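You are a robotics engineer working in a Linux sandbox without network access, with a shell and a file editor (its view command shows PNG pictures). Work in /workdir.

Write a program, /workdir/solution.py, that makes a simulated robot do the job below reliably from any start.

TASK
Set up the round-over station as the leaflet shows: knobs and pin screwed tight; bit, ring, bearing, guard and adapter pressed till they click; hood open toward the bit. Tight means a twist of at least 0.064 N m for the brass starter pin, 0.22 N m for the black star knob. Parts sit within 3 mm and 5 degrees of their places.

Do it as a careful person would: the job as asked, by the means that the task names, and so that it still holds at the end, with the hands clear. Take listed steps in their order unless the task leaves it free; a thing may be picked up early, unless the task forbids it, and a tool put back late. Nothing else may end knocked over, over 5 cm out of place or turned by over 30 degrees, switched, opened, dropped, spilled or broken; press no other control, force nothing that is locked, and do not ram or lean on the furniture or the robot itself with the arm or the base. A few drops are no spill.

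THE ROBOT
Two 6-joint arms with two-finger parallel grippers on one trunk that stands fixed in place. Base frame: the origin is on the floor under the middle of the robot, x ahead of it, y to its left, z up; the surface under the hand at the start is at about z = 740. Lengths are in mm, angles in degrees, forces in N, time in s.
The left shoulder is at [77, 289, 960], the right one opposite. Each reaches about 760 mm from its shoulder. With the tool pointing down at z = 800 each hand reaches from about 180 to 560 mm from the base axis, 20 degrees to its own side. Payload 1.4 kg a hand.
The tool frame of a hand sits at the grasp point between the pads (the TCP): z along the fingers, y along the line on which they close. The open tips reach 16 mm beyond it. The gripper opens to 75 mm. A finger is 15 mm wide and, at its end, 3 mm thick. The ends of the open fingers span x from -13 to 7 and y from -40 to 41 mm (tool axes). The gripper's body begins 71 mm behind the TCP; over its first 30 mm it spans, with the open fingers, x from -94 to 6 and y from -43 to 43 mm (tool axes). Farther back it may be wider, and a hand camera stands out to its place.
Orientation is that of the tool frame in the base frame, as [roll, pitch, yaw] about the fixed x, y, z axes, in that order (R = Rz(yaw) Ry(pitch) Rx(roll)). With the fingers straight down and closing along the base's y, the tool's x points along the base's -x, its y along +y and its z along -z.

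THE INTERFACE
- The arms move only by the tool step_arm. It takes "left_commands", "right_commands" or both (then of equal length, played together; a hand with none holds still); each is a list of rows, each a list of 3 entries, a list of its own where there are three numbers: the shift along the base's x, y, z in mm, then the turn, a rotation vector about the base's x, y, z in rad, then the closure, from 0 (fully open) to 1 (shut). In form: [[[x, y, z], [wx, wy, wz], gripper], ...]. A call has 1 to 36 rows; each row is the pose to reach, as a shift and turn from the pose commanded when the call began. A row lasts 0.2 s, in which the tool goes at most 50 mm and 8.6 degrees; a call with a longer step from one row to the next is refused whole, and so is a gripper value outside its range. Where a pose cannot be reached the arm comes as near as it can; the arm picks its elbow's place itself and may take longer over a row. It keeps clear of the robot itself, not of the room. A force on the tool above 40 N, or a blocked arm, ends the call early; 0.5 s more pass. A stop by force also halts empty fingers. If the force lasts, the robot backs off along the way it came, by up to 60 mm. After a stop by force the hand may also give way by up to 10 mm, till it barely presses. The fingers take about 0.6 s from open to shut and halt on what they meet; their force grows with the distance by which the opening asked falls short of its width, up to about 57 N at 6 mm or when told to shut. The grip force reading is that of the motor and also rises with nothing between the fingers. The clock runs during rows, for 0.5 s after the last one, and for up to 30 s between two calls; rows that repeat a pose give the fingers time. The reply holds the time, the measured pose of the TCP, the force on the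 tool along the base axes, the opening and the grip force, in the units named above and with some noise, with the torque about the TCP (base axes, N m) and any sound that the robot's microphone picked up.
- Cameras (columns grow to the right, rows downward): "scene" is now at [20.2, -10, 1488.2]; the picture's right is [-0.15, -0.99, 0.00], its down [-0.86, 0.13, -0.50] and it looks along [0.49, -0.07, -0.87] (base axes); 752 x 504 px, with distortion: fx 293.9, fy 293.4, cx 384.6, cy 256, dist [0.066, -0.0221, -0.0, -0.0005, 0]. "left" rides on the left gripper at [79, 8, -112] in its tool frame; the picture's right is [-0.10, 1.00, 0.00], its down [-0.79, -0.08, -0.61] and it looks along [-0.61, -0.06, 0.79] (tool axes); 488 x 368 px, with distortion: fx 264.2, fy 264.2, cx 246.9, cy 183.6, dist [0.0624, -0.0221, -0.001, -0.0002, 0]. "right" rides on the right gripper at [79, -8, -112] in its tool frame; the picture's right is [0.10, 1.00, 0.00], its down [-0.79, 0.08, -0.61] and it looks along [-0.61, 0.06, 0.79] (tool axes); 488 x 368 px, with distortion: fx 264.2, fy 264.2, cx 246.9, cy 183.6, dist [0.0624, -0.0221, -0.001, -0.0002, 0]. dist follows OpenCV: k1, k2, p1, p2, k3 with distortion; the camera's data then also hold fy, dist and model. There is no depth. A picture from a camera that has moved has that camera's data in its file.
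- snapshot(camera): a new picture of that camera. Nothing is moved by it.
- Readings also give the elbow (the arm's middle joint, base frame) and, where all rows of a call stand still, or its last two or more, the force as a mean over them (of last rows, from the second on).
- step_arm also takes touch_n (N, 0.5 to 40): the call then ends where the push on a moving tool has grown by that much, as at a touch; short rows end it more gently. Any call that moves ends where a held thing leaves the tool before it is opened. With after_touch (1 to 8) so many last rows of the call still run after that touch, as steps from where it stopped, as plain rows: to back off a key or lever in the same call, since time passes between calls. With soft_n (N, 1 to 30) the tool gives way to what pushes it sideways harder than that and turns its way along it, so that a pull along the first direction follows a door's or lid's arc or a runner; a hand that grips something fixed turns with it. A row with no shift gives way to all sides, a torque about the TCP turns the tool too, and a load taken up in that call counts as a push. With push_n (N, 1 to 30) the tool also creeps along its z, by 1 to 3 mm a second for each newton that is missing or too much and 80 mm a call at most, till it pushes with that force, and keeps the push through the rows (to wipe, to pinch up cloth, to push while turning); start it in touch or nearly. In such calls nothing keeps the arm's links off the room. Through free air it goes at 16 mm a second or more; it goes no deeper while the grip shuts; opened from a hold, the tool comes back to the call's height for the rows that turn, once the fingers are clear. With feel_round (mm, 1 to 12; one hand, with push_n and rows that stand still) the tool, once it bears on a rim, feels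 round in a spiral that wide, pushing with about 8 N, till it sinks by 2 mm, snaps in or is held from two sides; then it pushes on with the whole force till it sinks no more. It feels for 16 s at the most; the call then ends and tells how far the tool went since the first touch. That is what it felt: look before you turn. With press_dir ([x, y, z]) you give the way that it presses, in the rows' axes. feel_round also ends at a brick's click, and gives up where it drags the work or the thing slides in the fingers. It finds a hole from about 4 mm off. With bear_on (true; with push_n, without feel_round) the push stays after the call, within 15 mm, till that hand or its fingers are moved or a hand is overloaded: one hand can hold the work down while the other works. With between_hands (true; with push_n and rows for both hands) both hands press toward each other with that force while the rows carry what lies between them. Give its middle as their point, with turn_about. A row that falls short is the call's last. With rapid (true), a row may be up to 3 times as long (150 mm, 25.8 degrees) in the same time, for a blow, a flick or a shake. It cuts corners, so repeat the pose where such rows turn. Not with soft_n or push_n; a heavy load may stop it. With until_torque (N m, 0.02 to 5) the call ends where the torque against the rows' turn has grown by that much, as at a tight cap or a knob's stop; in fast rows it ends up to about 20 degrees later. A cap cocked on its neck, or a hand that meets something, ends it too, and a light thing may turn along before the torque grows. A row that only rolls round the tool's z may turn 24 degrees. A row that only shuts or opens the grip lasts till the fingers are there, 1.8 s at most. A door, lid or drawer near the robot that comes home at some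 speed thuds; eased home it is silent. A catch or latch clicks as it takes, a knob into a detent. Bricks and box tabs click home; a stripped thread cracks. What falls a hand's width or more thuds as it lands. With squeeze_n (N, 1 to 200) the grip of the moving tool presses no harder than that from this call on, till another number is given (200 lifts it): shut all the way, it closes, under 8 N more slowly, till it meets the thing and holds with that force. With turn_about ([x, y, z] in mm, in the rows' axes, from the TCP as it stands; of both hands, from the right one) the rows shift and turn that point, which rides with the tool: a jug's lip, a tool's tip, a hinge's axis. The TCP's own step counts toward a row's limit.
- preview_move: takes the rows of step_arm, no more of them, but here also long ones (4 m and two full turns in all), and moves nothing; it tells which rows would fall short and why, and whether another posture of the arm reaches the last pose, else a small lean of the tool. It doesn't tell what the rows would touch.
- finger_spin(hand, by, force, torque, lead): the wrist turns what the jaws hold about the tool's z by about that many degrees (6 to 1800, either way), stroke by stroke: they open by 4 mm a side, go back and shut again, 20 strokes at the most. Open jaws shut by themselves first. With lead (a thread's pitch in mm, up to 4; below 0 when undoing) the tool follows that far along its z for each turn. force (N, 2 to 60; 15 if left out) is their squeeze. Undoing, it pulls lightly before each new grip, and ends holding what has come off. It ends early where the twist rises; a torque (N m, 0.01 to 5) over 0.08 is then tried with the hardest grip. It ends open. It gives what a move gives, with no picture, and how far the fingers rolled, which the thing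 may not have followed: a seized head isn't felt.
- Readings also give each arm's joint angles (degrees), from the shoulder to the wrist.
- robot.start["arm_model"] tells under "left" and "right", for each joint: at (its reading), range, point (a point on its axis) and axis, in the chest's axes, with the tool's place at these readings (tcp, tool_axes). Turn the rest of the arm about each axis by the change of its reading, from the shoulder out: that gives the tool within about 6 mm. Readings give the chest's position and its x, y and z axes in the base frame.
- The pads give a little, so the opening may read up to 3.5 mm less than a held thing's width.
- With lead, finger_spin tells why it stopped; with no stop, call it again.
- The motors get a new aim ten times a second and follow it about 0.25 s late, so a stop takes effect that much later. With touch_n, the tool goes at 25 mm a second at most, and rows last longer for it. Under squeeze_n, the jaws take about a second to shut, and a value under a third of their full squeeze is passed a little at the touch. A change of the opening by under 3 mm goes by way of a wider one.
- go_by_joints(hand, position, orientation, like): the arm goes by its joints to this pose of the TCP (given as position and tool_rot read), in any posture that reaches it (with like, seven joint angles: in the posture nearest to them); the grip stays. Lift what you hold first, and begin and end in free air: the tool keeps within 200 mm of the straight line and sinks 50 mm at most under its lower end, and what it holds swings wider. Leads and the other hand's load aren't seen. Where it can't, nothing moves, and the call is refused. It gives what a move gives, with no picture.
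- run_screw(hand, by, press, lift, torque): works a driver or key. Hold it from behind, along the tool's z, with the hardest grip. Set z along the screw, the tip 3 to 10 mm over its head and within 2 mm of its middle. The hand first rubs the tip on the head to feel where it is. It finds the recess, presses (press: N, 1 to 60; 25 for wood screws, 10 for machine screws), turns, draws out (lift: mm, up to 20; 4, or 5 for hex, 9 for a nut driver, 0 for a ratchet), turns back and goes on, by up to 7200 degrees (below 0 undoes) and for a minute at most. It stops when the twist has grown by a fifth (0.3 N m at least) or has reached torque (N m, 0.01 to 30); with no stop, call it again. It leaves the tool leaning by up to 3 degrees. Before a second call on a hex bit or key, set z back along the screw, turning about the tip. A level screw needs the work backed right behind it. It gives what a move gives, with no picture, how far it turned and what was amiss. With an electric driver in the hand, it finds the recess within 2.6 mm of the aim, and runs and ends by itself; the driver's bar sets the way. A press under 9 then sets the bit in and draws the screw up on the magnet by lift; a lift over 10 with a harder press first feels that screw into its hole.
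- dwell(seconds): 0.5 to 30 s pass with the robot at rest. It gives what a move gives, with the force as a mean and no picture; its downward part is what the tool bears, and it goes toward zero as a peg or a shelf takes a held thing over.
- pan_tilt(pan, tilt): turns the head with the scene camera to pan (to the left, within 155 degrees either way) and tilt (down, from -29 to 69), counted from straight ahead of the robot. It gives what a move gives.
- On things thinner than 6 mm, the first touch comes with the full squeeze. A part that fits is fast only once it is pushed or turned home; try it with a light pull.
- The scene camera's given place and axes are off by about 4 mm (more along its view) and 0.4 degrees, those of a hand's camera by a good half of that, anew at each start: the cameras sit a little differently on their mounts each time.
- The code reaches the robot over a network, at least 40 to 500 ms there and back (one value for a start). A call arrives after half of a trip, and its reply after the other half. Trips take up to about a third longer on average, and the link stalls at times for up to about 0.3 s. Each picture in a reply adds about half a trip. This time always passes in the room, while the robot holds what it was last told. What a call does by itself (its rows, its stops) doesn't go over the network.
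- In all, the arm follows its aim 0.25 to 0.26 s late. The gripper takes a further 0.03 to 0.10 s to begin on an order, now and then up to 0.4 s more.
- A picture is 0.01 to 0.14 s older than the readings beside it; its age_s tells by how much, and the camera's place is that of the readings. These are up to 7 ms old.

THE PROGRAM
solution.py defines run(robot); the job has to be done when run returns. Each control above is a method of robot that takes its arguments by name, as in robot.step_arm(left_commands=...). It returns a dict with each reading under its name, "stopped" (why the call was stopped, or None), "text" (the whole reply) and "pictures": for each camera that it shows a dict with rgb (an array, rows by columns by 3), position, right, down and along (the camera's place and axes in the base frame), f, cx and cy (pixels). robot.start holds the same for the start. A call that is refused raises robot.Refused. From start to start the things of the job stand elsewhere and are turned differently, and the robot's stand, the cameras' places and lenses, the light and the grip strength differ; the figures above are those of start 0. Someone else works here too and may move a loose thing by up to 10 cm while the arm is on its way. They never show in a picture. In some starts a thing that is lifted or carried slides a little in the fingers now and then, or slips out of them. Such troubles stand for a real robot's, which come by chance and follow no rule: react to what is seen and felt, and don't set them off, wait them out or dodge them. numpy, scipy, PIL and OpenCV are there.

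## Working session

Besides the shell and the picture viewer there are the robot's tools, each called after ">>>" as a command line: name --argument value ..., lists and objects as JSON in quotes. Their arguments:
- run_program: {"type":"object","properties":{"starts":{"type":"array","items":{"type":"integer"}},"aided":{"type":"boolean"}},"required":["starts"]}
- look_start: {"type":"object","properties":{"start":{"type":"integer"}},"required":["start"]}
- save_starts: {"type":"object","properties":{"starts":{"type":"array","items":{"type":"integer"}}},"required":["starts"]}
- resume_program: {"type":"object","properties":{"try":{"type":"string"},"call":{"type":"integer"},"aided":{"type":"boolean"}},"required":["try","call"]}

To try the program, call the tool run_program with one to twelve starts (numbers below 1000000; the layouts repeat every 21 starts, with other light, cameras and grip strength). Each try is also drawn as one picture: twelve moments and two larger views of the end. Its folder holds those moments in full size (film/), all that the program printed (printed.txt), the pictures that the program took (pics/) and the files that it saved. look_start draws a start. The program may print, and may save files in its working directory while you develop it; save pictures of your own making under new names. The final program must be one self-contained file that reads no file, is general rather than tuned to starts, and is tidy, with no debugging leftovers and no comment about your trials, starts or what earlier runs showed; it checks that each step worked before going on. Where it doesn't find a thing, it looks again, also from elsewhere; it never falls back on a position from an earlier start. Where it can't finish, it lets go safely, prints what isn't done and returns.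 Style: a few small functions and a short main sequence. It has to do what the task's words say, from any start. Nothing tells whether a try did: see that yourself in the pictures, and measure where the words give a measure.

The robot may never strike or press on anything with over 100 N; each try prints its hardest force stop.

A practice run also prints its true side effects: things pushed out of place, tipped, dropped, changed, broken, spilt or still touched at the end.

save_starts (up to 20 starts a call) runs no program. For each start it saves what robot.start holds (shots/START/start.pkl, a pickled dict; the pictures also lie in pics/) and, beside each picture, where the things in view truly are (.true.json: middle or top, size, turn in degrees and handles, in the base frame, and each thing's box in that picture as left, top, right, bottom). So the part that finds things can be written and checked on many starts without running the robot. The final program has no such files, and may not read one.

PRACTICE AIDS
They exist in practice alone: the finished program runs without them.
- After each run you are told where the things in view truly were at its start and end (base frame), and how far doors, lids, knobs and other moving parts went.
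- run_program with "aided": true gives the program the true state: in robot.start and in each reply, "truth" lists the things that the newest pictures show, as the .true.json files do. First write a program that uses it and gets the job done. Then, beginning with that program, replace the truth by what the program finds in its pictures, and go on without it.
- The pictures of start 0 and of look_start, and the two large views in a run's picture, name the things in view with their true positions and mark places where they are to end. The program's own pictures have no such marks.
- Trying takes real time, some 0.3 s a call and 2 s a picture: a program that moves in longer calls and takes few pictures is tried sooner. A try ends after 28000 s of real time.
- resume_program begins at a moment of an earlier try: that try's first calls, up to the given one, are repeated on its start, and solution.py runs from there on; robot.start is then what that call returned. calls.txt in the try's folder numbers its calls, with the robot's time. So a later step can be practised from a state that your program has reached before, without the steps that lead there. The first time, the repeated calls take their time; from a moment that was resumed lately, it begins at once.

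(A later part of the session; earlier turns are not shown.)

```bash
cd /workdir; cat src/s3_world.py
```

```text
# ---------------------------------------------------------------- what is known of the room

def doubt(across, up, tilt, yaw):
    """Standard deviations of a pose, from mm and degrees."""
    return np.array([across, across, up, tilt * DEG, tilt * DEG, yaw * DEG])


SLACK = doubt(.6, .6, .15, .15)
STANDING, LYING, SEATED = doubt(10, .3, .1, 7), doubt(8, 1, 4, 8), doubt(.25, .25, .3, .6)
NUDGED, SLID, LEANING = doubt(4, 1, 1, 4), doubt(3, 3, 6, 3), doubt(4, 3, 12, 8)
SEEN = .45


class World:
    """Kalman filter. A frame rests on its parent: the base (None), a thing or a hand."""

    def __init__(self):
        self.x, self.P = np.zeros(0), np.zeros((0, 0))
        self.slots, self.rest, self.parent, self.spin = {}, {}, {}, {}
        self.read, self.basis, self.opening = {}, {}, {}
        self.things = []
        for hand in HANDS:
            self.forget(hand + " arm", ARM_DOUBT)
            self.forget(hand + " slack", SLACK)
        self.put("table", None, at(z=TABLE), np.zeros(6))
        self.put("stand", None, at(), np.zeros(6))

    def saved(self):
        return {key: value.copy() for key, value in vars(self).items()}

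    def restore(self, state):
        self.__dict__ = {key: value.copy() for key, value in state.items()}

    def forget(self, key, sigma):
        if key not in self.slots:
            self.slots[key] = len(self.x) + np.arange(len(sigma))
            self.x, self.P = np.pad(self.x, (0, len(sigma))), np.pad(self.P, (0, len(sigma)))
        i = self.slots[key]
        self.x[i] = self.P[i] = self.P[:, i] = 0
        self.loosen(key, sigma)

    def loosen(self, key, sigma):
        """Add doubt; that about a thing counts along the base axes."""
        i = self.slots[key]
        axes = np.kron(np.eye(2), self.pose(key)[:3, :3]) if key in self.things else np.eye(len(i))
        self.P[np.ix_(i, i)] += axes.T * np.square(sigma) @ axes

    def put(self, name, parent, rest, sigma):
        self.parent[name], self.rest[name] = parent, rest
        if kind_of(name) in SHAPES and name not in self.things:
            self.things.append(name)
        self.forget(name, sigma)

    def attach(self, name, parent, sigma):
        """Leave a thing where it is, and let it follow another frame from now on."""
        self.put(name, parent, inv(self.pose(parent)) @ self.pose(name), sigma)

    def respin(self, name, angle, sigma):
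        """Turn a round part's model within its frame."""
        self.spin[name] = self.spin.get(name, 0) + angle
        self.loosen(name, sigma)

    def note_arm(self, hand, read, q):
        if hand in self.read:
            kept = np.exp(-norm(step_between(self.read[hand], read) * [1, 1, 1, 200, 200, 200]) / 150)
            i = self.slots[hand + " slack"]
            self.x[i] *= kept
            self.P[i] *= kept
            self.P[:, i] *= kept
            self.loosen(hand + " slack", SLACK * np.sqrt(1 - kept ** 2))
        self.read[hand], self.basis[hand] = read, error_basis(hand, q)

    def arm_error(self, hand, basis):
        return basis @ self.x[self.slots[hand + " arm"]] + self.x[self.slots[hand + " slack"]]

    def pose(self, name):
        if name is None:
            return np.eye(4)
        if name in HANDS:
            return moved(self.read[name], self.arm_error(name, self.basis[name]))
        return self.pose(self.parent[name]) @ self.rest[name] @ pose(*np.split(self.x[self.slots[name]], 2))

    def jacobian(self, name):
        """The twist of a frame about the base's origin for each entry of the state."""
        if name is None:
            return np.zeros((6, len(self.x)))
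        if name in HANDS:
            J, about = self.jacobian(None), adjoint(at(*self.pose(name)[:3, 3]))
            J[:, self.slots[name + " arm"]], J[:, self.slots[name + " slack"]] = about @ self.basis[name], about
            return J
        J = self.jacobian(self.parent[name])
        J[:, self.slots[name]] = adjoint(self.pose(name))
        return J

    def family(self, name):
        """A thing and all that rests on it."""
        return [name] + [n for child in self.things if self.parent[child] == name for n in self.family(child)]

    def root(self, name):
        return self.root(self.parent[name]) if self.parent[name] in self.things else name

    def pieces(self, name):
        """The solids of a thing or of a hand's fingers, with their poses."""
        T = self.pose(name)
        if name in HANDS:
            return [(T @ at(y=side * self.opening[name] / 2), FINGERS[side]) for side in (-1, 1)]
        return [(T @ at(yaw=self.spin.get(name, 0)), SHAPES[kind_of(name)])]

    def scene(self, without=()):
        palms = [(self.pose(hand), SHAPES["palm"]) for hand in HANDS if hand not in without]
        return palms + [p for name in (*self.things, *HANDS) if name not in without for p in self.pieces(name)]


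def cast(pieces, eye, rays):
    """Distance, colour and upward part of the normal where each ray first meets a solid."""
    depth, colour, up = np.full(len(rays), np.inf), np.full((len(rays), 3), np.nan), np.zeros(len(rays))
    for T, solids in pieces:
        start, ways = carry(inv(T), eye), rays @ T[:3, :3]
        for solid in solids:
            centre = solid.middle - start
            k = np.flatnonzero(centre @ centre - (ways @ centre) ** 2 < solid.radius ** 2)
            if not len(k):
                continue
            normals = solid.planes[:, :3]
            closing = ways[k] @ normals.T + 1e-9
            reach = -(normals @ start + solid.planes[:, 3]) / closing
            entries = np.where(closing < 0, reach, -np.inf)
            enter, leave = entries.max(1), np.where(closing > 0, reach, np.inf).min(1)
            rising = (normals @ T[2, :3])[entries.argmax(1)]
            for x, y, r in solid.bores:
                flat = ways[k, :2]
                off = start[:2] + flat * enter[:, None] - (x, y)
                a, b, c = (flat * flat).sum(1) + 1e-12, (off * flat).sum(1), (off * off).sum(1) - r * r
                enter = np.where(c < 0, enter + (np.sqrt(np.maximum(b * b - a * c, 0)) - b) / a, enter)
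                rising = np.where(c < 0, 0, rising)
            hit = (0 < enter) & (enter < np.minimum(leave, depth[k]))
            depth[k[hit]], colour[k[hit]], up[k[hit]] = enter[hit], solid.colour, rising[hit]
    return depth, colour, up


def clearance(pieces, points):
    """How far each point stays from the solids at least, up to 40 mm."""
    gaps = np.full(len(points), 40.0)
    for T, solids in pieces:
        corners, local = np.vstack([solid.corners for solid in solids]), carry(inv(T), points)
        near = np.flatnonzero(((local > corners.min(0) - 40) & (local < corners.max(0) + 40)).all(1))
        for solid in solids if len(near) else ():
            k = near[((local[near] - solid.middle) ** 2).sum(1) < (solid.radius + 40) ** 2]
            outside = (local[k] @ solid.planes[:, :3].T + solid.planes[:, 3]).max(1)
            for x, y, r in solid.bores:
                outside = np.maximum(outside, r - norm(local[k, :2] - (x, y), axis=1))
            gaps[k] = np.minimum(gaps[k], outside)
    return gaps


def gaps_at(pieces, poses, points):
    """The clearance of a body with these points, at each of some poses."""
    placed = points @ poses[:, :3, :3].transpose(0, 2, 1) + poses[:, None, :3, 3]
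    return clearance(pieces, placed.reshape(-1, 3)).reshape(len(poses), len(points)).min(1)


# ---------------------------------------------------------------- pictures

def camera_pose(picture):
    axes = np.array([picture["right"], picture["down"], picture["along"]]).T
    return pose(picture["position"], Rotation.from_matrix(axes).as_rotvec())


class Picture:
    def __init__(self, data, camera):
        self.frame, self.rgb, self.fields = camera + " camera", data["rgb"].astype(np.float32), {}
        self.size = np.array(self.rgb.shape[1::-1])
        self.f, self.c = np.array([data["f"], data["fy"]]), np.array([data["cx"], data["cy"]])
        self.dist = np.array(data["dist"], float)
        smooth = cv2.GaussianBlur(self.rgb, (0, 0), .7)
        gx, gy = cv2.Sobel(smooth, -1, 1, 0, scale=.25), cv2.Sobel(smooth, -1, 0, 1, scale=.25)
        scale = 1 / (np.sqrt((gx * gx + gy * gy).sum(2, keepdims=True)) + 20)
        gx, gy = gx * scale, gy * scale
        self.gradients = np.dstack([gx, gy, (gx * gx - gy * gy).sum(2), 2 * (gx * gy).sum(2)])

    def pixels(self, points):
        """Where points in the camera's frame show."""
        z = np.maximum(points[..., 2], 1e-3)
        x, y = np.clip(points[..., 0] / z, -1.7, 1.7), np.clip(points[..., 1] / z, -1.2, 1.2)
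        k1, k2, p1, p2, k3 = self.dist
        r = x * x + y * y
        gain = 1 + r * (k1 + r * (k2 + r * k3)) + 2 * (p1 * y + p2 * x)
        return np.stack([x * gain + p2 * r, y * gain + p1 * r], -1) * self.f + self.c

    def rays(self, pixels):
        K = np.array([[self.f[0], 0, self.c[0]], [0, self.f[1], self.c[1]], [0, 0, 1]])
        flat = cv2.undistortPoints(pixels.reshape(-1, 1, 2), K, self.dist).reshape(-1, 2)
        return unit(np.c_[flat, np.ones(len(flat))])

    def inside(self, pixels):
        return ((pixels > 3) & (pixels < self.size - 4)).all(-1)

    def response(self, pixels, edges, blur):
        """How well the picture's gradients suit the edges, for each set of pixel places."""
        if blur not in self.fields:
            field = cv2.GaussianBlur(self.gradients, (0, 0), blur) * np.sqrt(1 + blur ** 2 / 2, dtype=np.float32)
            field[[0, -1]] = field[:, [0, -1]] = 0
            self.fields[blur] = field.reshape(-1, 8)
        u, v = np.clip(pixels + .5, 0, self.size - 1).astype(np.int32).T
        n, step = edges.normals, edges.steps
        plain = np.where(step.any(1), .3, 1)
        wanted = np.c_[step * n[:, :1], step * n[:, 1:], plain * (n[:, 0] ** 2 - n[:, 1] ** 2), plain * 2 * n.prod(1)]
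        found = self.fields[blur].take((v * self.size[0] + u).T, axis=0)
        return found.reshape(len(found), -1) @ wanted.astype(np.float32).ravel()

    def profiles(self, edges, reach):
        """The contrast across each edge, in steps of half a pixel."""
        offsets = np.arange(-reach - 1, reach + 1.1, .5)
        along = edges.normals[:, ::-1] * (1, -1)
        across = edges.pixels[:, None] + offsets[:, None] * edges.normals[:, None]
        rgb = sum(cv2.remap(self.rgb, (across + k * along[:, None]).astype(np.float32), None, cv2.INTER_CUBIC,
                            borderMode=cv2.BORDER_REPLICATE) for k in (-.8, 0, .8)) / 3
        change = (rgb[:, 4:] + rgb[:, 3:-1] - rgb[:, :-4] - rgb[:, 1:-3]) / 3
        size, agreed = norm(change, axis=2), np.einsum("nsc,nc->ns", change, edges.steps)
        agreed = np.maximum(agreed, 0) * np.clip(1.4 * agreed / (size + 1e-6), 0, 1)
        return np.where(edges.steps.any(1)[:, None], agreed, size), offsets[2:-2]


def nearest_peaks(profiles, offsets, expected, width):
    """For each edge, the offset and weight of the clearest contrast near the expected offset."""
    middle = profiles[:, 1:-1]
    peak = (middle >= profiles[:, :-2]) & (middle > profiles[:, 2:]) & (middle > 4)
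    worth = peak * middle / (middle + 15) * np.exp(-.5 * ((offsets[1:-1] - expected[:, None]) / width) ** 2)
    i, j = np.arange(len(worth)), worth.argmax(1)
    a, b, c = profiles[i, j], profiles[i, j + 1], profiles[i, j + 2]
    found = worth[i, j] > 0
    return found * (offsets[j + 1] + .25 * (a - c) / np.minimum(a - 2 * b + c, -1e-6)), found * b / (b + 15)


class Edges:
    """The edge samples of some things that a picture should show."""

    def __init__(self, world, picture, names, blockers, most=2000):
        camera = world.pose(picture.frame)
        eye, into = camera[:3, 3], inv(camera)
        parts = [(i, into @ T, solid.edges_from(carry(inv(T), eye)))
                 for i, name in enumerate(names) for T, solids in world.pieces(name) for solid in solids]
        self.owners = np.concatenate([np.full(len(e), i) for i, _, e in parts])
        self.points = np.vstack([carry(T, e[:, :3]) for _, T, e in parts])
        ways = np.vstack([e[:, 3:] @ T[:3, :3].T for _, T, e in parts])
        self.pixels = picture.pixels(self.points)
        along = picture.pixels(self.points + .5 * ways) - self.pixels
        self.normals, self.steps = unit(along)[:, ::-1] * (1, -1), np.zeros_like(ways)
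        depth = self.points[:, 2]
        self.keep((depth > 30) & picture.inside(self.pixels) & (norm(along, axis=1) * depth > .1 * picture.f[0]))
        self.thin(3 * most)
        if len(self.points):
            self.drop_hidden(picture, camera, blockers)
        self.thin(most)

    def keep(self, which):
        self.__dict__ = {key: value[which] for key, value in vars(self).items()}

    def thin(self, most):
        self.keep(np.random.default_rng(0).permutation(len(self.points))[:most])

    def drop_hidden(self, picture, camera, blockers):
        """Also notes the change of colour across an edge, where the model can tell it."""
        beside = [picture.rays(self.pixels + k * self.normals) for k in (1.3, -1.3)]
        rays = np.vstack([unit(self.points), *beside]) @ camera[:3, :3].T
        depth, colour, up = (a.reshape(3, len(self.points), -1) for a in cast(blockers, camera[:3, 3], rays))
        lit = colour * (.8 + .2 * up)
        step = np.nan_to_num(lit[1] - lit[2]) * (colour[1] != colour[2]).any(1, keepdims=True)
        self.steps = unit(step) * (norm(step, axis=1, keepdims=True) > 35)
        self.keep((depth[..., 0] + [[1], [12], [12]] > norm(self.points, axis=1)).all(0))

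    def flow(self, picture):
        """Pixel motion for a twist of the samples in the camera's frame."""
        x, y, z = self.points.T
        shift = np.moveaxis(np.array([[z, 0 * z, -x], [0 * z, z, -y]]) / z ** 2, 2, 0) * picture.f[:, None]
        return np.concatenate([shift, np.cross(self.points[:, None], shift)], axis=2)


# ---------------------------------------------------------------- fitting the models

def relative(world, picture, names):
    """The twists of things in the camera's frame for each entry of the state."""
    into, own = adjoint(inv(world.pose(picture.frame))), world.jacobian(picture.frame)
    return np.vstack([into @ (world.jacobian(name) - own) for name in names])


def align(picture, edges, spread):
    """Random search for the twist, within its covariance, that lays the edges on the picture."""
    rng, flow = np.random.default_rng(0), edges.flow(picture)
    metric, firmness = np.einsum("nij,nik->jk", flow, flow) / len(flow), inv(spread)
    width = np.sqrt(np.trace(metric @ spread))
    if width < 1.2:
        return np.zeros(6)

    def draw(covariance, n):
        return rng.normal(size=(n, 6)) @ np.linalg.cholesky((covariance + covariance.T) / 2).T

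    twists = draw(2 * spread, int(np.clip(300 * width, 800, 4000)))
    for blur in [b for b in (6, 4, 3, 2, 1.5) if b < width / 2] + [1.5, 1, 1]:
        places = edges.pixels + (twists @ flow.reshape(-1, 6).T).reshape(len(twists), -1, 2)
        worth = picture.response(places, edges, blur) - .3 * ((twists @ firmness) * twists).sum(1)
        best = twists[np.argsort(-worth)[:24]]
        steps = draw(inv(firmness + metric / blur ** 2), 600) * rng.uniform(.1, 1, (600, 1))
        twists = np.vstack([best, np.tile(best, (25, 1)) + steps])
    return best[0]


def fit(world, picture, names, least=SEEN):
    """Fit things that move as one. Returns the share of their edges that show as the model says (nan: out of view).

    The filter takes the result in only if the share is at least `least`; else it is 0.
    """
    start = world.x.copy()
    edges = Edges(world, picture, names, world.scene(), 300)
    if len(edges.points) < 12:
        return np.nan
    G = relative(world, picture, names[:1])
    far = max(1, norm(edges.points.mean(0)) / 180)
    scatter = adjoint(at(*edges.points.mean(0))) * doubt(.06, .12 * far, .06, .06) * far ** 1.5
    spread = G @ world.P @ G.T + scatter @ scatter.T
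    world.x += world.P @ G.T @ np.linalg.solve(spread, align(picture, edges, spread))
    for widths in ((2.5, 2, 1.5, 1), (1, .8, .7)):
        edges, G = Edges(world, picture, names, world.scene()), relative(world, picture, names)
        if len(edges.points) < 12:
            world.x = start
            return np.nan
        n = len(edges.points)
        A = np.zeros((n, len(names), 6))
        A[np.arange(n), edges.owners] = np.einsum("ni,nij->nj", edges.normals, edges.flow(picture))
        A = A.reshape(n, -1)
        spread = G @ world.P @ G.T + np.kron(np.eye(len(names)), scatter @ scatter.T)
        profiles, offsets = picture.profiles(edges, 2 + int(2 * widths[0]))
        behind, twist = G @ (start - world.x), np.zeros(len(G))
        for width in widths:
            found, weight = nearest_peaks(profiles, offsets, A @ twist, width)
            weight *= np.where(edges.steps.any(1), 1, .6) / (1 + ((found - A @ twist) / (.7 * width)) ** 2) ** 2
            information = A.T @ (A * weight[:, None])
            gain = inv(np.eye(len(G)) + information @ spread)
            pull = gain @ A.T @ (weight * (found - A @ behind))
            twist = behind + spread @ pull
        world.x = start + world.P @ G.T @ pull
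    met = (weight > 0) & (abs(found - A @ twist) < 1)
    if met.mean() < least:
        world.x = start
        return 0.0
    world.P -= world.P @ G.T @ gain @ information @ G @ world.P
    world.P = (world.P + world.P.T) / 2
    return met.mean()


def best_fit(world, picture, names, enough, changes):
    """Fit; where the match is weak, try again after each of some changes to the world, and keep the best."""
    before, share = world.saved(), fit(world, picture, names)
    to_beat, after = share + .1, world.saved()
    for change in changes if share < enough else ():
        world.restore(before)
        change()
        other = fit(world, picture, names)
        if other > to_beat:
            share, to_beat, after = other, other, world.saved()
    world.restore(after)
    return share


def second_thoughts(world, name):
    """Ways in which a thing may have moved: nudged, spun, or slid and tipped in the fingers."""
    T, hand, spins = world.pose(name), world.parent[name], degrees(0, {"bit": 160, "knob": 60}.get(kind_of(name), 0), 18)
    changes = [partial(world.respin, name, spin, SLID if hand in HANDS else NUDGED) for spin in spins]
    if hand in HANDS:
        pads = world.pose(hand) @ at(z=8)
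        slips = [at(z=-slide) for slide in (7, 14, 21)]
        slips += [pads @ pose(turn=(0, tip, 0)) @ inv(pads) for tip in degrees(-36, 36, 18) if tip]
        changes += [partial(world.put, name, hand, inv(world.pose(hand)) @ slip @ T, SLID) for slip in slips]
    return changes + [partial(world.loosen, name, LEANING)] * (hand not in HANDS)


# ---------------------------------------------------------------- searching a picture

def shade(rgb):
    """Hue and brightness, in units of their usual spread."""
    total = rgb.sum(-1, keepdims=True) + 30
    return np.concatenate([(rgb + 10) / total / .045, np.log(total) / .3], -1).astype(np.float32)


def alike(shades, colours):
    return (1 + np.square(shades - shade(colours)).sum(-1) / 6) ** -3


def rendered(world, picture, pieces, pixels):
    """The points, in the camera's frame, and the colours that the model shows at some pixels."""
    camera, rays = world.pose(picture.frame), picture.rays(pixels)
    depth, colour, _ = cast(pieces, camera[:3, 3], rays @ camera[:3, :3].T)
    return rays * depth[:, None], colour


def compare(world, picture):
    """Note the picture's shades without its colour cast, and how far the known things on the table account for each."""
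    u, v = np.meshgrid(*[np.arange(.5, size, 2) for size in picture.size])
    colours = rendered(world, picture, world.scene(), np.c_[u.ravel(), v.ravel()])[1].reshape(*u.shape, 3)
    colours, rgb = colours.repeat(2, 0).repeat(2, 1), cv2.blur(picture.rgb, (2, 2))
    picture.shades = shade(rgb / np.nanmedian((rgb / colours).reshape(-1, 3), axis=0))
    picture.known = np.nan_to_num(alike(picture.shades, colours)) * (colours != SLATE).any(2)


def likeness(picture, points, colours):
    """How much better these colours suit each set of points than those of the known things do; metal may have any."""
    u, v = np.moveaxis(np.clip(picture.pixels(points) + .5, 0, picture.size - 1).astype(np.int32), -1, 0)
    gain = np.nan_to_num(alike(picture.shades[v, u], colours), nan=.4) - .8 * picture.known[v, u]
    return np.maximum(gain.mean(-1), 0)


def looks_of(world, picture, name, others, most):
    """A thing's visible edges, and points on its visible faces with their colours."""
    own = [piece for member in world.family(name) for piece in world.pieces(member)]
    edges = Edges(world, picture, world.family(name), own + others, most)
    if len(edges.points) < 20:
        return edges, [], []
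    pixels = np.array(list(product(*np.linspace(edges.pixels.min(0), edges.pixels.max(0), int(most ** .5)).T)))
    (points, colours), behind = (rendered(world, picture, pieces, pixels) for pieces in (own, others))
    shown = points[:, 2] < behind[0][:, 2]
    return edges, points[shown], colours[shown]


def evidence(world, picture, name):
    """How many of a thing's edges show sharply in the picture, their share, and how far its colours match."""
    edges, points, colours = looks_of(world, picture, name, world.scene(world.family(name)), 900)
    if not len(points):
        return 0, 0, 0
    edges.steps *= 0
    profiles, offsets = picture.profiles(edges, 4)
    sharp = profiles[:, abs(offsets) <= 1].max(1) - np.median(profiles, 1) > 3.5
    return sharp.sum(), sharp.mean(), likeness(picture, points, colours)


def surface(world, name, places):
    """The points that a thing would land on from above at these places."""
    sky = np.array([400, 0, 1e6])
    rays = unit(np.c_[places, np.full(len(places), TABLE)] - sky)
    depth = cast(world.scene([*world.family(name), *HANDS]), sky, rays)[0]
    return sky + rays * np.minimum(depth, sky[2] - TABLE + 1)[:, None]


def candidates(world, picture, name, area, poses):
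    """The likeliest places of a thing that rests in one of these poses. The area also gives their greatest height."""
    camera, found, kept = world.pose(picture.frame), [], []
    xs, ys = np.arange(*area[:2], 6), np.arange(*area[2:4], 6)
    spots = surface(world, name, list(product(xs, ys)))
    spots[:, 2] = grey_closing(spots[:, 2].reshape(len(xs), -1), 4).ravel()
    spots = spots[picture.inside(picture.pixels(carry(inv(camera), spots))) & (spots[:, 2] < area[4])]
    if not len(spots):
        return []
    middle = spots[norm(spots - spots.mean(0), axis=1).argmin()]
    blur = np.clip(round(6 * picture.f[0] / norm(middle - camera[:3, 3])), 2, 6)
    shifts = ((spots - middle) @ camera[:3, :3])[:, None].astype(np.float32)
    for stance in poses:
        world.put(name, None, at(*middle) @ stance, STANDING)
        edges, points, colours = looks_of(world, picture, name, world.pieces("table"), 90)
        if len(points):
            worth = np.concatenate([picture.response(picture.pixels(edges.points + part), edges, blur)
                                    * likeness(picture, points + part, colours) ** 2
                                    for part in np.array_split(shifts, 1 + len(shifts) // 500)]) / len(edges.points)
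            found += [(worth[i], at(*spots[i]) @ stance) for i in np.argsort(-worth)[:20]]
    for _, T in sorted(found, key=lambda pair: -pair[0]):
        if len(kept) < 10 and all(norm(step_between(T, other) * [1, 1, 1, 60, 60, 60]) > 20 for other in kept):
            kept.append(T)
    return kept


Trial = namedtuple("Trial", "worth share fair pose world")


def try_pose(world, picture, name, T, sigma):
    """Fit a thing from a guess, and weigh what speaks for it there. It has to rest on something."""
    before = world.saved()
    world.put(name, None, T, sigma)
    fit(world, picture, world.family(name), 0)
    count, share, colour = evidence(world, picture, name)
    gap = abs(clearance(world.scene(world.family(name)), carry(world.pose(name), thing_points(name))).min())
    worth = count * share ** 3 * colour / (1 + (gap / 6) ** 2) * (.85 if sigma is LEANING else 1)
    trial = Trial(worth, share, share > .68 and colour > .12 and gap < 6, world.pose(name), world.saved())
    world.restore(before)
    return trial


def tumbled(world, picture, name, T, rng):
    """A part's pose turned at random, and moved along the line of sight until it rests on something."""
    turn, centre = rng.normal(size=3) * (18, 18, 50 if kind_of(name) in ROUND else 18) * DEG, at(*centre_of(name))
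    T = T @ centre @ at(yaw=turn[2]) @ pose(turn=(*turn[:2], 0)) @ inv(centre)
    ray = unit((T @ centre)[:3, 3] - world.pose(picture.frame)[:3, 3])
    poses = np.array([at(*ray * depth) @ T for depth in range(-20, 21, 2)])
    return poses[(gaps_at(world.scene(world.family(name)), poses, thing_points(name)) < .7).argmax()]


def search(world, picture, name, area, poses, guesses=(), tumbles=0):
    """Look for a thing all over an area, and at some guessed poses. Returns whether it was found.

    Unless one fits very well, the best ones are also tried tumbled: a part may lean on another.
    """
    before, rng = world.saved(), np.random.default_rng(0)
    world.put(name, None, at(z=NOWHERE), STANDING)
    world.spin[name] = 0
    compare(world, picture)
    trials = [try_pose(world, picture, name, T, STANDING if tilt_of(T) < DEG else LYING)
              for T in (*guesses, *candidates(world, picture, name, area, poses))]
    for i in range(tumbles):
        trials.sort(key=lambda trial: -trial.worth)
        if trials[0].share < .95:
            T = tumbled(world, picture, name, trials[i % 3 * (2 * i < tumbles)].pose, rng)
            trials.append(try_pose(world, picture, name, T, LEANING))
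    fair = [trial for trial in trials if trial.fair]
    world.restore(max(fair, key=lambda trial: trial.worth).world if fair else before)
    return bool(fair)
```

```bash
cd /workdir; cat src/s2_kin.py src/s4_motion.py
```

```text
# ---------------------------------------------------------------- the arms' joints

JOINT_ZERO = np.array([0, 0, 90, 90, 90, 0]) * DEG
JOINT_RANGE = np.array([(-140, 165), (-80, 112), (24, 170), (-85, 85), (6, 174), (-119, 119)]) * DEG
DOWN = np.diag([-1.0, 1, -1, 1])


def side_of(hand):
    return 1 if hand == "left" else -1


def other_than(hand):
    return HANDS[hand == "left"]


def chain(hand, q):
    """The tool's pose, and each joint's place and axis, at these joint angles."""
    s = side_of(hand)
    places = np.array([(60, 0, 919), (80, 0, 960), (80, 0, 1224), (325, 0, 1284), (325, 0, 1210), (325, 0, 1175.)])
    places[:, 1] = 300 * s
    axes = np.array([(0, 0, -s), (0, 1, 0), (0, 1, 0), (0, 1, 0), (s, 0, 0), (0, 0, s)], float)
    turns = Rotation.from_rotvec(axes * (q - JOINT_ZERO)[:, None]).as_matrix()
    T, links = np.eye(4), []
    for place, turn in zip(places, turns):
        T[:3, 3] += T[:3, :3] @ (place - turn @ place)
        T[:3, :3] = T[:3, :3] @ turn
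        link = T.copy()
        link[:3, 3] = carry(T, place)
        links.append(link)
    T[:3, 3] = carry(T, np.array([281, 300 * s, 1043.7]))
    links = np.array(links)
    return T @ DOWN, links, np.einsum("nij,nj->ni", links[:, :3, :3], axes)


def joint_jacobian(T, links, axes):
    return np.vstack([np.cross(axes, T[:3, 3] - links[:, :3, 3]).T, axes.T])


def joints_for(hand, T):
    """The joint angles of tool poses with the elbow up; out of reach, they leave their range."""
    s, R = side_of(hand), (T @ DOWN)[..., :3, :3]
    x, y, z = (T[..., :3, 3] + R @ (44, 0, 166.3) - (60, 300 * s, 960)).T
    swing = np.arctan2(y, x)
    wrist = Rotation.from_rotvec(swing[..., None] * (0, 0, -1)) * Rotation.from_matrix(R)
    slope, lean, roll = wrist.as_euler("YXZ").T
    u, v = np.hypot(x, y) + 74 * np.sin(slope) - 20, z + 74 * np.cos(slope)
    upper, fore, kink = 264, np.hypot(245, 60), np.arctan2(245, 60)
    bend = np.arccos(np.clip((u * u + v * v - upper ** 2 - fore ** 2) / (2 * upper * fore), -1, 1))
    shoulder = np.arctan2(u, v) - np.arctan2(fore * np.sin(bend), upper + fore * np.cos(bend))
    q = np.array([-s * swing, shoulder, bend - kink, slope - shoulder - bend + kink, s * lean, s * roll])
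    return JOINT_ZERO + q.T


def joint_room(q):
    return np.minimum(q - JOINT_RANGE[:, 0], JOINT_RANGE[:, 1] - q).min(-1)


def error_basis(hand, q):
    """How a misplaced link, or a joint that sags under the arm's weight, moves the tool."""
    T, links, axes = chain(hand, q)
    columns = [adjoint(at(*-T[:3, 3]) @ link) for link in (at(*links[0, :3, 3]), *links)]
    masses = np.array([0, 1.5, 1.0, .4, .4, .9])
    centres = (links[:, :3, 3] + np.vstack([links[1:, :3, 3], T[:3, 3]])) / 2
    loads = [axes[j] @ np.cross(masses[j:] @ (centres[j:] - links[j, :3, 3]), (0, 0, -.01)) for j in range(1, 5)]
    return np.hstack(columns + [joint_jacobian(T, links, axes)[:, 1:5] * loads])


ARM_DOUBT = np.r_[np.tile([1.5] * 3 + [.6 * DEG] * 3, 7), np.array([.1, .1, .4, .4]) * DEG]


# ---------------------------------------------------------------- looking and moving

def tool(x, y, z, yaw=0.0, pitch=0.0):
    """A tool pose; with pitch, the wrist leans back toward the hand's camera."""
    return at(x, y, z, yaw) @ pose(turn=(0, -pitch, 0)) @ DOWN


def raised(T, height):
    return at(z=height) @ T


def between(A, B, share):
    return moved(A, step_between(A, B) * share)


@lru_cache
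def hand_points(opening):
    """Points on the outside of the gripper, its camera and the wrist, in the tool frame."""
    points = []
    for side in (-1, 1):
        for solid in FINGERS[side]:
            for share in np.linspace(0, 1, 4, endpoint=False):
                front, back, inner, rear = solid.corners[:4] * (1 - share) + solid.corners[4:] * share
                points += [p + (0, side * opening / 2, 0) for p in (back, inner, *np.linspace(front, rear, 4))]
    half = max(45, opening / 2 + 28)
    points += product(np.linspace(-94, 10, 5), np.linspace(-half, half, 5), (-71, -101))
    points += product((55, 80, 105), (-30, 0, 30), (-88, -112, -140))
    points += [(x - 44, y, z) for x, y in disc(36)[::10] for z in (-130, -170, -210)]
    return np.array(points)


@lru_cache
def thing_points(name):
    """Points all over a part, some millimetres apart."""
    faces = [face for solid in SHAPES[kind_of(name)] for face in solid.corners[ConvexHull(solid.corners).simplices]]
    points = np.vstack([corners_of(name)] + [line(face[i - 1], face[i])[:, :3] for face in faces for i in range(3)])
    points = points[np.argsort(-norm(points - centre_of(name), axis=1))]
    return points[np.unique((points / 7).round(), axis=0, return_index=True)[1]]


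def eased(path, pace):
    """Rows along a path that start and end gently."""
    lengths = [max(norm(step[:3]), norm(step[3:]) / DEG * 4.5) for step in map(step_between, path, path[1:])]
    along = np.r_[0, np.cumsum(lengths)] + np.arange(len(path)) * 1e-6
    time = np.linspace(0, 1, int(1.4 * along[-1] / pace) + 3)[1:]
    marks = np.interp(along[-1] * (time - .6 * np.sin(2 * np.pi * time) / (2 * np.pi)), along, range(len(path)))
    return [between(path[int(m)], path[min(int(m) + 1, len(path) - 1)], m % 1) for m in marks]


def strides(A, B, most):
    """Poses from A on to B, at most so many mm apart."""
    step = step_between(A, B)
    n = int(max(norm(step[:3]) / most, norm(step[3:]) / DEG / min(.4 * most, 8))) + 1
    return [moved(A, step * (i + 1) / n) for i in range(n)]


def within_reach(hand, T):
    """That pose, or the nearest one toward the arm's foot that the arm reaches."""
    inward = unit(np.array([60, 300 * side_of(hand), T[2, 3]]) - T[:3, 3])
    poses = np.tile(T, (40, 1, 1))
    poses[:, :3, 3] += np.outer(np.arange(0, 160, 4), inward)
    return poses[np.minimum(joint_room(joints_for(hand, poses)), 2 * DEG).argmax()]


def strain(hand, poses, obstacles, opening, lifts=(0, 45)):
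    """How awkward tool poses are, with the lifts over them: infinite if out of reach or in collision."""
    q = np.array([joints_for(hand, raised(poses, lift)) for lift in lifts])
    room, gap = joint_room(q).min(0) / DEG, np.full(len(poses), -1.0)
    fine = (room > 0) & (abs(q[..., 5]).max(0) < 113 * DEG)
    gap[fine] = gaps_at(obstacles, poses[fine], hand_points(opening))
    cost = 6 / (np.maximum(gap, -.5) + 1.5) + 12 / (abs(room) + 2) + .3 * abs(q[0, :, 4] - np.pi / 2)
    return np.where(gap > -.5, cost, np.inf)


class Cell:
    """The robot, with what it knows of the room."""

    def __init__(self, robot):
        self.robot, self.world, self.sounds = robot, World(), ""
        self.take(robot.start)
        self.aim, self.closure = dict(self.world.read), dict.fromkeys(HANDS, 0.0)
        for hand in HANDS:
            mount = inv(self.world.read[hand]) @ camera_pose(robot.start["pictures"][hand])
            self.world.put(hand + " camera", hand, mount, doubt(1.3, 2.6, .2, .2))

    def take(self, reply):
        self.reply, self.sounds = reply, self.sounds + (reply.get("heard") or "")
        for hand in HANDS:
            turn = Rotation.from_euler("xyz", reply[hand + "_tool_rot"], degrees=True).as_rotvec()
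            joints = np.delete(reply[hand + "_joint angles"], 2) * DEG
            self.world.note_arm(hand, pose(reply[hand + "_position"], turn), joints)
            self.world.opening[hand] = reply[hand + "_opening"]

    def held(self, hand):
        return [name for name in self.world.things if self.world.parent[name] == hand]

    def force(self, hand):
        return np.array(self.reply.get(hand + "_mean force", self.reply[hand + "_wrist_force"]))

    def last_sound(self):
        """A catch snaps as it takes, and pops as it comes undone."""
        return max(("", "snap", "pop"), key=lambda sound: self.sounds.rfind(sound) if sound else -.5)

    def snapshot(self, camera):
        data = self.robot.snapshot(camera=camera)["pictures"][camera]
        if camera == "scene":
            self.world.put("scene camera", None, camera_pose(data), doubt(3, 6, .4, .4))
        self.picture = Picture(data, camera)
        return self.picture

    def look(self, hand, name=None, base="plate"):
        """Fit the plate, a base and a part to a new picture; returns how well each shows."""
        picture, world, shares = self.snapshot(hand), self.world, {}
        if not self.held(hand) and world.opening[hand] > 30:
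            fit(world, picture, [hand])
        apart = world.family(name) if name else []
        for fixed in ("plate", "holder"):
            if fixed in ("plate", world.root(base), name and world.root(name)):
                changes = [partial(world.loosen, hand + " slack", k * SLACK) for k in (3, 6)]
                names = [other for other in world.family(fixed) if other not in apart]
                shares[fixed] = best_fit(world, picture, names, .62, changes)
        if name:
            shares[name] = best_fit(world, picture, apart, .72 if self.held(hand) else .62, second_thoughts(world, name))
        return shares

    def send(self, hand, poses, hold=1, **options):
        """Run the hand through these commanded poses. Returns why it stopped early, if it did."""
        poses = [T for pair in zip([self.aim[hand], *poses], poses) for T in strides(*pair, 45)] + [poses[-1]] * hold
        for first in range(0, len(poses), 36):
            part = poses[first:first + 36]
            steps = [step_between(self.aim[hand], T) for T in part]
            rows = [[step[:3].tolist(), step[3:].tolist(), self.closure[hand]] for step in steps]
            self.take(self.robot.step_arm(**{hand + "_commands": rows}, **options))
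            stop = self.reply["stopped"] or ("out of reach" if "out of reach" in self.reply["text"] else None)
            self.aim[hand] = self.world.read[hand] if stop or "push_n" in options else part[-1]
            for name in self.held(hand):
                if self.world.opening[hand] < 4 or "left the tool" in (stop or ""):
                    self.world.attach(name, None, NUDGED)
                    raise Lost(f"the {name} slipped out of the fingers")
            if stop:
                return stop
        return None

    def shift(self, hand, step, pace=6, hold=1, **options):
        """Move by a step from the commanded pose, at so many mm a row."""
        step = np.pad(np.array(step, float), (0, 6 - len(step)))
        return self.send(hand, strides(self.aim[hand], moved(self.aim[hand], step), pace), hold, **options)

    def jaws(self, hand, opening, sink=0):
        self.closure[hand] = float(np.clip(1 - opening / 75, 0, 1))
        return self.send(hand, [raised(self.aim[hand], -sink)], 2)

    def reading_for(self, hand, T):
        """What the hand's pose reads when it truly is at T."""
        q = joints_for(hand, within_reach(hand, T))
        return moved(T, -self.world.arm_error(hand, error_basis(hand, q)))

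    def route(self, hand, goal, height):
        """Commanded poses: up to that height, across by the joints, and down to the goal."""
        ends = [self.aim[hand], self.reading_for(hand, goal)]
        tops = [within_reach(hand, raised(T, max(0, height - T[2, 3]))) for T in ends]
        a, b = (joints_for(hand, T) for T in tops)
        across = []
        for share in np.linspace(0, 1, int(abs(b - a).max() / (2 * DEG)) + 2):
            T = chain(hand, a + (b - a) * share)[0]
            across.append(within_reach(hand, raised(T, max(0, between(*tops, share)[2, 3] - T[2, 3]))))
        return [ends[0], *strides(ends[0], tops[0], 15)], across, [tops[1], *strides(tops[1], ends[1], 15)]

    def travel(self, hand, goal, pace=26):
        """Go to a pose through free air, as low as the things on the way allow."""
        world, held = self.world, self.held(hand)
        if norm(step_between(self.aim[hand], world.read[hand]) * [1, 1, 1, 100, 100, 100]) > 6:
            self.aim[hand] = world.read[hand]
        points = np.vstack([hand_points(round(max(world.opening[hand], 75 * (1 - self.closure[hand]))))[::2]]
                           + [carry(inv(world.pose(hand)) @ world.pose(name), thing_points(name)) for name in held])
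        obstacles, error = world.scene([hand, *held]), world.pose(hand) @ inv(world.read[hand])
        for height in np.arange(min(goal[2, 3], self.aim[hand][2, 3]), 1030, 14):
            legs = self.route(hand, goal, height)
            path = np.concatenate(legs)
            gaps = gaps_at(obstacles, error @ path, points)
            ends = [np.maximum(0, norm(path[:, :2, 3] - T[:2, 3], axis=1) - 10) / 3 for T in (path[0], path[-1])]
            if (gaps > np.minimum(16, np.minimum(gaps[0] + ends[0], gaps[-1] + ends[1]) - 3)).all():
                break
        stop = self.send(hand, [T for leg in legs for T in eased(leg, pace)], 4)
        if stop:
            raise Trouble(f"the {hand} hand stopped on its way: {stop}")

    def park(self, hand):
        aside = tool(250, 440 * side_of(hand), 1000)
        if norm(self.miss(hand, aside)[:3]) > 30:
            self.travel(hand, aside)

    def miss(self, name, goal):
        return step_between(self.world.pose(name), goal)

    def nudge(self, hand, name, step, pace=4, **options):
        """Move the hand so that its tool, or the part in it, makes a step."""
        now, grip = self.world.pose(name), self.world.pose(hand)
        return self.shift(hand, step_between(grip, moved(now, step) @ inv(now) @ grip), pace, 2, **options)
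```

```bash
cd /workdir/dev; cat build.py; cat mkd.sh; cat debug.py; cat lay2.py; cat tr.py; cat ov.py
```

```text
import sys,glob,os
# build.py final | - | experiment.py   env STOP=name
src=''.join(open(f).read() for f in sorted(glob.glob('/workdir/src/s[0-9]*.py')))
if sys.argv[1]!='final':
    src+='\nSTOP=%r\n'%os.environ.get('STOP')+open('/workdir/dev/debug.py').read()
    if sys.argv[1]!='-': src+='\n'+open(sys.argv[1]).read()
compile(src,'s','exec'); open('/workdir/solution.py','w').write(src.rstrip()+'\n')
# mkd.sh "list or None" count seed
python3 -c "import sys; open('/tmp/d1.py','w').write(open('/workdir/dev/d1.py').read() % (sys.argv[1], int(sys.argv[2]), int(sys.argv[3])))" "$1" $2 $3 && python3 /workdir/dev/build.py /tmp/d1.py


# ======== development harness
import pickle, time, zlib, base64, traceback, sys
np.set_printoptions(precision=1, suppress=True, linewidth=200)
LOG = []; NCALL = [0]; OUT = open('trace.txt', 'w'); TRIALS = []
def ps(T): return '(%.1f %.1f %.1f y%.1f t%.1f)' % (*T[:3, 3], yaw_of(T) / DEG, tilt_of(T) / DEG)
def ms(m): return '[%.1f %.1f %.1f|%.1f %.1f %.1f]' % (*m[:3], *m[3:] / DEG)
def fs(f): return '[%.0f %.0f %.0f]' % tuple(f)
def say(*a): _print('#%d' % NCALL[0], *a, file=OUT, flush=True)
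_print = print
def print(*a, **k): _print(*a, **k); say('PRINT', *a)
class Recorder:
    def __init__(s, robot): s.robot = robot; s.start = robot.start; s.Refused = robot.Refused
    def __getattr__(s, name):
        def call(**kw):
            r = getattr(s.robot, name)(**kw); NCALL[0] += 1
            keep = dict(r); keep['pictures'] = {c: dict(p, rgb=cv2.imencode('.jpg', p['rgb'], [1, 97, cv2.IMWRITE_JPEG_SAMPLING_FACTOR, 0x111111])[1]) for c, p in (r.get('pictures') or {}).items()}
            LOG.append(dict(n=NCALL[0], call=name, kw=kw, reply=keep))
            odd = [l for l in r['text'].split('\n') if l.split(':')[0] not in r and 'joints allow' not in l] if name != 'snapshot' else []
            odd += [k[:12] + ' ' + str(r[k])[-100 if 'reach' in k else 0:][:100 if 'reach' in k else 70] for k in r if (k in ('heard', 'stopped') or 'out of reach' in k) and r[k]]
            if odd: say('    !', ' / '.join(odd)[:260])
            return r
        return call
def truth_of(word):
    return ' '.join('<%d %d %d y%d t%d>' % (*t['centre'], (t['yaw'] + 270) % 360 - 180, t['tilt']) for t in (LOG[-1]['reply'].get('truth') or []) if word in t['name'].split()[-1])
def world_now(w):
    s = w.saved(); s['P'] = s['P'].astype(np.float32); return s
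def _after(owner, name, then, first=None):
    f = getattr(owner, name) if owner else globals()[name]
    def g(*a, **k):
        if first: first(*a, **k)
        r = f(*a, **k); then(r, *a, **k); return r
    setattr(owner, name, g) if owner else globals().__setitem__(name, g)
def _looked(shares, cell, hand, name=None, base=None):
    wanted = [name] if name else []
    w = cell.world; LOG[-1].update(world=world_now(w), shares=shares)
    say('  look', 'plate %.2f' % shares.get('plate', np.nan) + (' holder %.2f' % shares['holder'] if 'holder' in shares else ''), *['%s %.2f %s %s' % (n, shares.get(n, np.nan), ps(w.pose(n)), truth_of(kind_of(n))) for n in wanted])
_after(Cell, 'look', _looked)
def _snapped(pic, cell, camera): LOG[-1].update(before=world_now(cell.world)); LOG[-1]['world'] = LOG[-1]['before']
_after(Cell, 'snapshot', _snapped)
def _nudged(r, cell, hand, name, *a, **k):
    goal = sys._getframe(2).f_locals.get('goal'); say('    v', ms(-cell.miss(name, goal())) if goal else '', fs(cell.force(hand)))
_after(Cell, 'nudge', _nudged)
def _jaws(r, cell, hand, opening, *a):
    if sys._getframe(2).f_code.co_name != 'screw' or opening == 0: say('  jaws', '%.1f' % cell.world.opening[hand], fs(cell.force(hand)))
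_after(Cell, 'jaws', _jaws)
def _sent(r, cell, hand, *a, **k):
    if 'until_torque' in k or 'push_n' in k: say('    swing' if 'until_torque' in k else '  push', k.get('until_torque') or k.get('push_n'), ps(cell.world.pose(hand) @ DOWN), fs(cell.force(hand)), '<%.2f %.2f %.2f>' % tuple(cell.reply[hand + '_wrist_torque']))
_after(Cell, 'send', _sent)
_after(None, 'evidence', lambda r, world, picture, name: TRIALS.append((r[0] * (2 - 1 / (r[1] + .001)) * r[2], r[1], r[2], world.pose(name))))
def _searched(r, world, picture, name, *a, **k):
    LOG[-1].update(world=world_now(world)); best = []
    for t in sorted(TRIALS, key=lambda t: -t[0]):
        if all(norm(step_between(t[3], b[3]) * [1, 1, 1, 20, 20, 20]) > 10 for b in best): best.append(t)
    TRIALS.clear(); say('search', name, r, ps(world.pose(name)), truth_of(kind_of(name)), ' '.join('%d/%.2f/%.2f/%d,%d,y%d,t%d' % (a, s, l, *T[:2, 3], yaw_of(T) / DEG, tilt_of(T) / DEG) for a, s, l, T in best[:3]))
_after(None, 'search', _searched)
def _moving(cell, m):
    w = cell.world; say('MOVE', m.name, m.hand, ps(w.pose(m.name) @ m.hold @ DOWN), '>', m.place.base, m.final, ps(end_of(w, m) @ m.hold @ DOWN))
_after(None, 'carry_out', lambda *a: 0, _moving)
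for _n in ('insert', 'press', 'screw', 'let_go', 'leave', 'locate', 'withdraw', 'put_down'):
    _after(None, _n, lambda *a, **k: 0, lambda *a, _n=_n, **k: say(' ', _n))
_mount = mount
def mount(cell, name):
    if STOP == name: raise SystemError('stop')
    say('== checkpoint', name); return _mount(cell, name)
_run = run
def run(robot):
    t = time.process_time()
    try: _run(Recorder(robot)); say('END cpu %.0f' % (time.process_time() - t))
    except Exception: e = traceback.format_exc(); say('FAILED', e.strip().split('\n')[-1] if 'Trouble' in e[-150:] else e[-1200:]); _print(e[-100:])
    finally: pickle.dump(LOG, open('log.pkl', 'wb'))
from lay import *
rng=np.random.default_rng(int(sys.argv[3]) if len(sys.argv)>3 else 0)
for n in sys.argv[1].split(','):
  n=n.replace('_',' ')
  for st in stances(kind_of(n)):
    out=[]; t=time.time()
    for trial in range(int(sys.argv[2])):
        s=int(rng.choice([0,1,2,12,5,8])); w=world_of(s)
        for m,seat in SEATS.items():
            if m==n: break
            w.put(m,seat.base,seat.rest,SEATED)
        a,b=w.pose(n)[:2,3],(w.pose(SEATS[n].base)@SEATS[n].rest)[:2,3]
        for _ in range(100):
            p=a+(b-a)*rng.uniform()+rng.normal(size=2)*35; P=surface(w,n,[p]); T=at(*P[0],rng.uniform(-3.14,3.14))@st
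            if P[0,2]<785 and clearance(w.scene([n,*HANDS]),carry(T,thing_points(n))).min()>-.5: break
        w.put(n,None,T,LYING); steps=[]
        for k in range(4):
            try: m=next_move(w,n,8)
            except Trouble: steps.append('XXX(%d:%d,%d,%d y%d)'%(s,*P[0],yaw_of(T@inv(st))/DEG)); break
            A,B=w.pose(n)@m.hold,w.pose(m.place.base)@m.end@m.hold
            steps.append('%s%.0f>%.0f%s'%(m.hand[0],-np.arcsin(A[2,0])/DEG,-np.arcsin(B[2,0])/DEG,'' if m.final else m.place.base[0].upper()))
            w.put(n,m.place.base,m.end,SEATED)
            if m.final: break
        out.append(' '.join(steps))
    print(n,np.round(st[2,:3],1).tolist(),' | '.join(out),'%.0fs'%((time.time()-t)/int(sys.argv[2])),flush=True)
# tr.py run [first last] [-v]: compact trace
import sys,glob,re
a=[x for x in sys.argv[1:] if x!='-v']; full='-v' in sys.argv
lines=open(sorted(glob.glob('/workdir/runs/%s*'%a[0]))[0]+'/trace.txt').read().split('\n')
def num(x):
    if x.isdigit(): return int(x)
    return int([l for l in lines if 'checkpoint '+x in l or 'MOVE '+x in l][0].split()[0][1:])
lo=num(a[1]) if len(a)>1 else 0; hi=num(a[2]) if len(a)>2 else 1e9; n=0; out=[]
for l in lines:
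    m=re.match(r'#(\d+)',l); n=int(m.group(1)) if m else n
    if lo<=n<=hi and 'checkpoint' not in l: out.append(re.sub(r' +',' ',l).replace('-0]','0]').replace('-0 ','0 '))
if not full:
    kind=lambda l:(l.split()+['',''])[1]
    o=[]
    for i,l in enumerate(out):
        nxt=kind(out[i+1]) if i+1<len(out) else ''
        if kind(l)=='v' and nxt=='v': continue
        if kind(l) in('swing','jaws','!') and 'heard' not in l and any(kind(x)=='jaws' for x in out[i+1:i+3]) and any(kind(x)=='swing' for x in out[i+1:i+3]): continue
        o.append(l)
    out=o
print('\n'.join(x[:200] for x in out))
# ov.py run n1,n2,.. [cols scale crop] : overlays
from lib import *
L=load(sys.argv[1]); N={l['n']:l for l in L}
if len(sys.argv)<3:
    for l in L:
        if 'shares' in l: print(l['n'],l['kw']['camera'][0],' '.join('%s:%.2f'%(''.join(x[:3] for x in k.split()),v) for k,v in l['shares'].items() if v==v))
    sys.exit()
ns=eval('[%s]'%sys.argv[2]); cols=int(sys.argv[3]) if len(sys.argv)>3 else 3; sc=float(sys.argv[4]) if len(sys.argv)>4 else 1.3; crop=eval(sys.argv[5]) if len(sys.argv)>5 else None
ims=[]
for n in ns:
    l=N[abs(n)]; cam=l['kw']['camera']; pic=picture_of(l)
    if 'world' in l and n>0: w=World(); vars(w).update(l['world']); im=overlay(w,pic,sc,gamma=.8)
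    else: im=cv2.resize((255*(pic.rgb/255)**.8).astype(np.uint8),None,fx=sc,fy=sc,interpolation=cv2.INTER_CUBIC)
    if crop: im=im[int(crop[0]*sc):int(crop[1]*sc),int(crop[2]*sc):int(crop[3]*sc)]
    ims.append(im[::-1,::-1].copy() if cam!='scene' else im)
mont(ims,cols,labels=ns)
```

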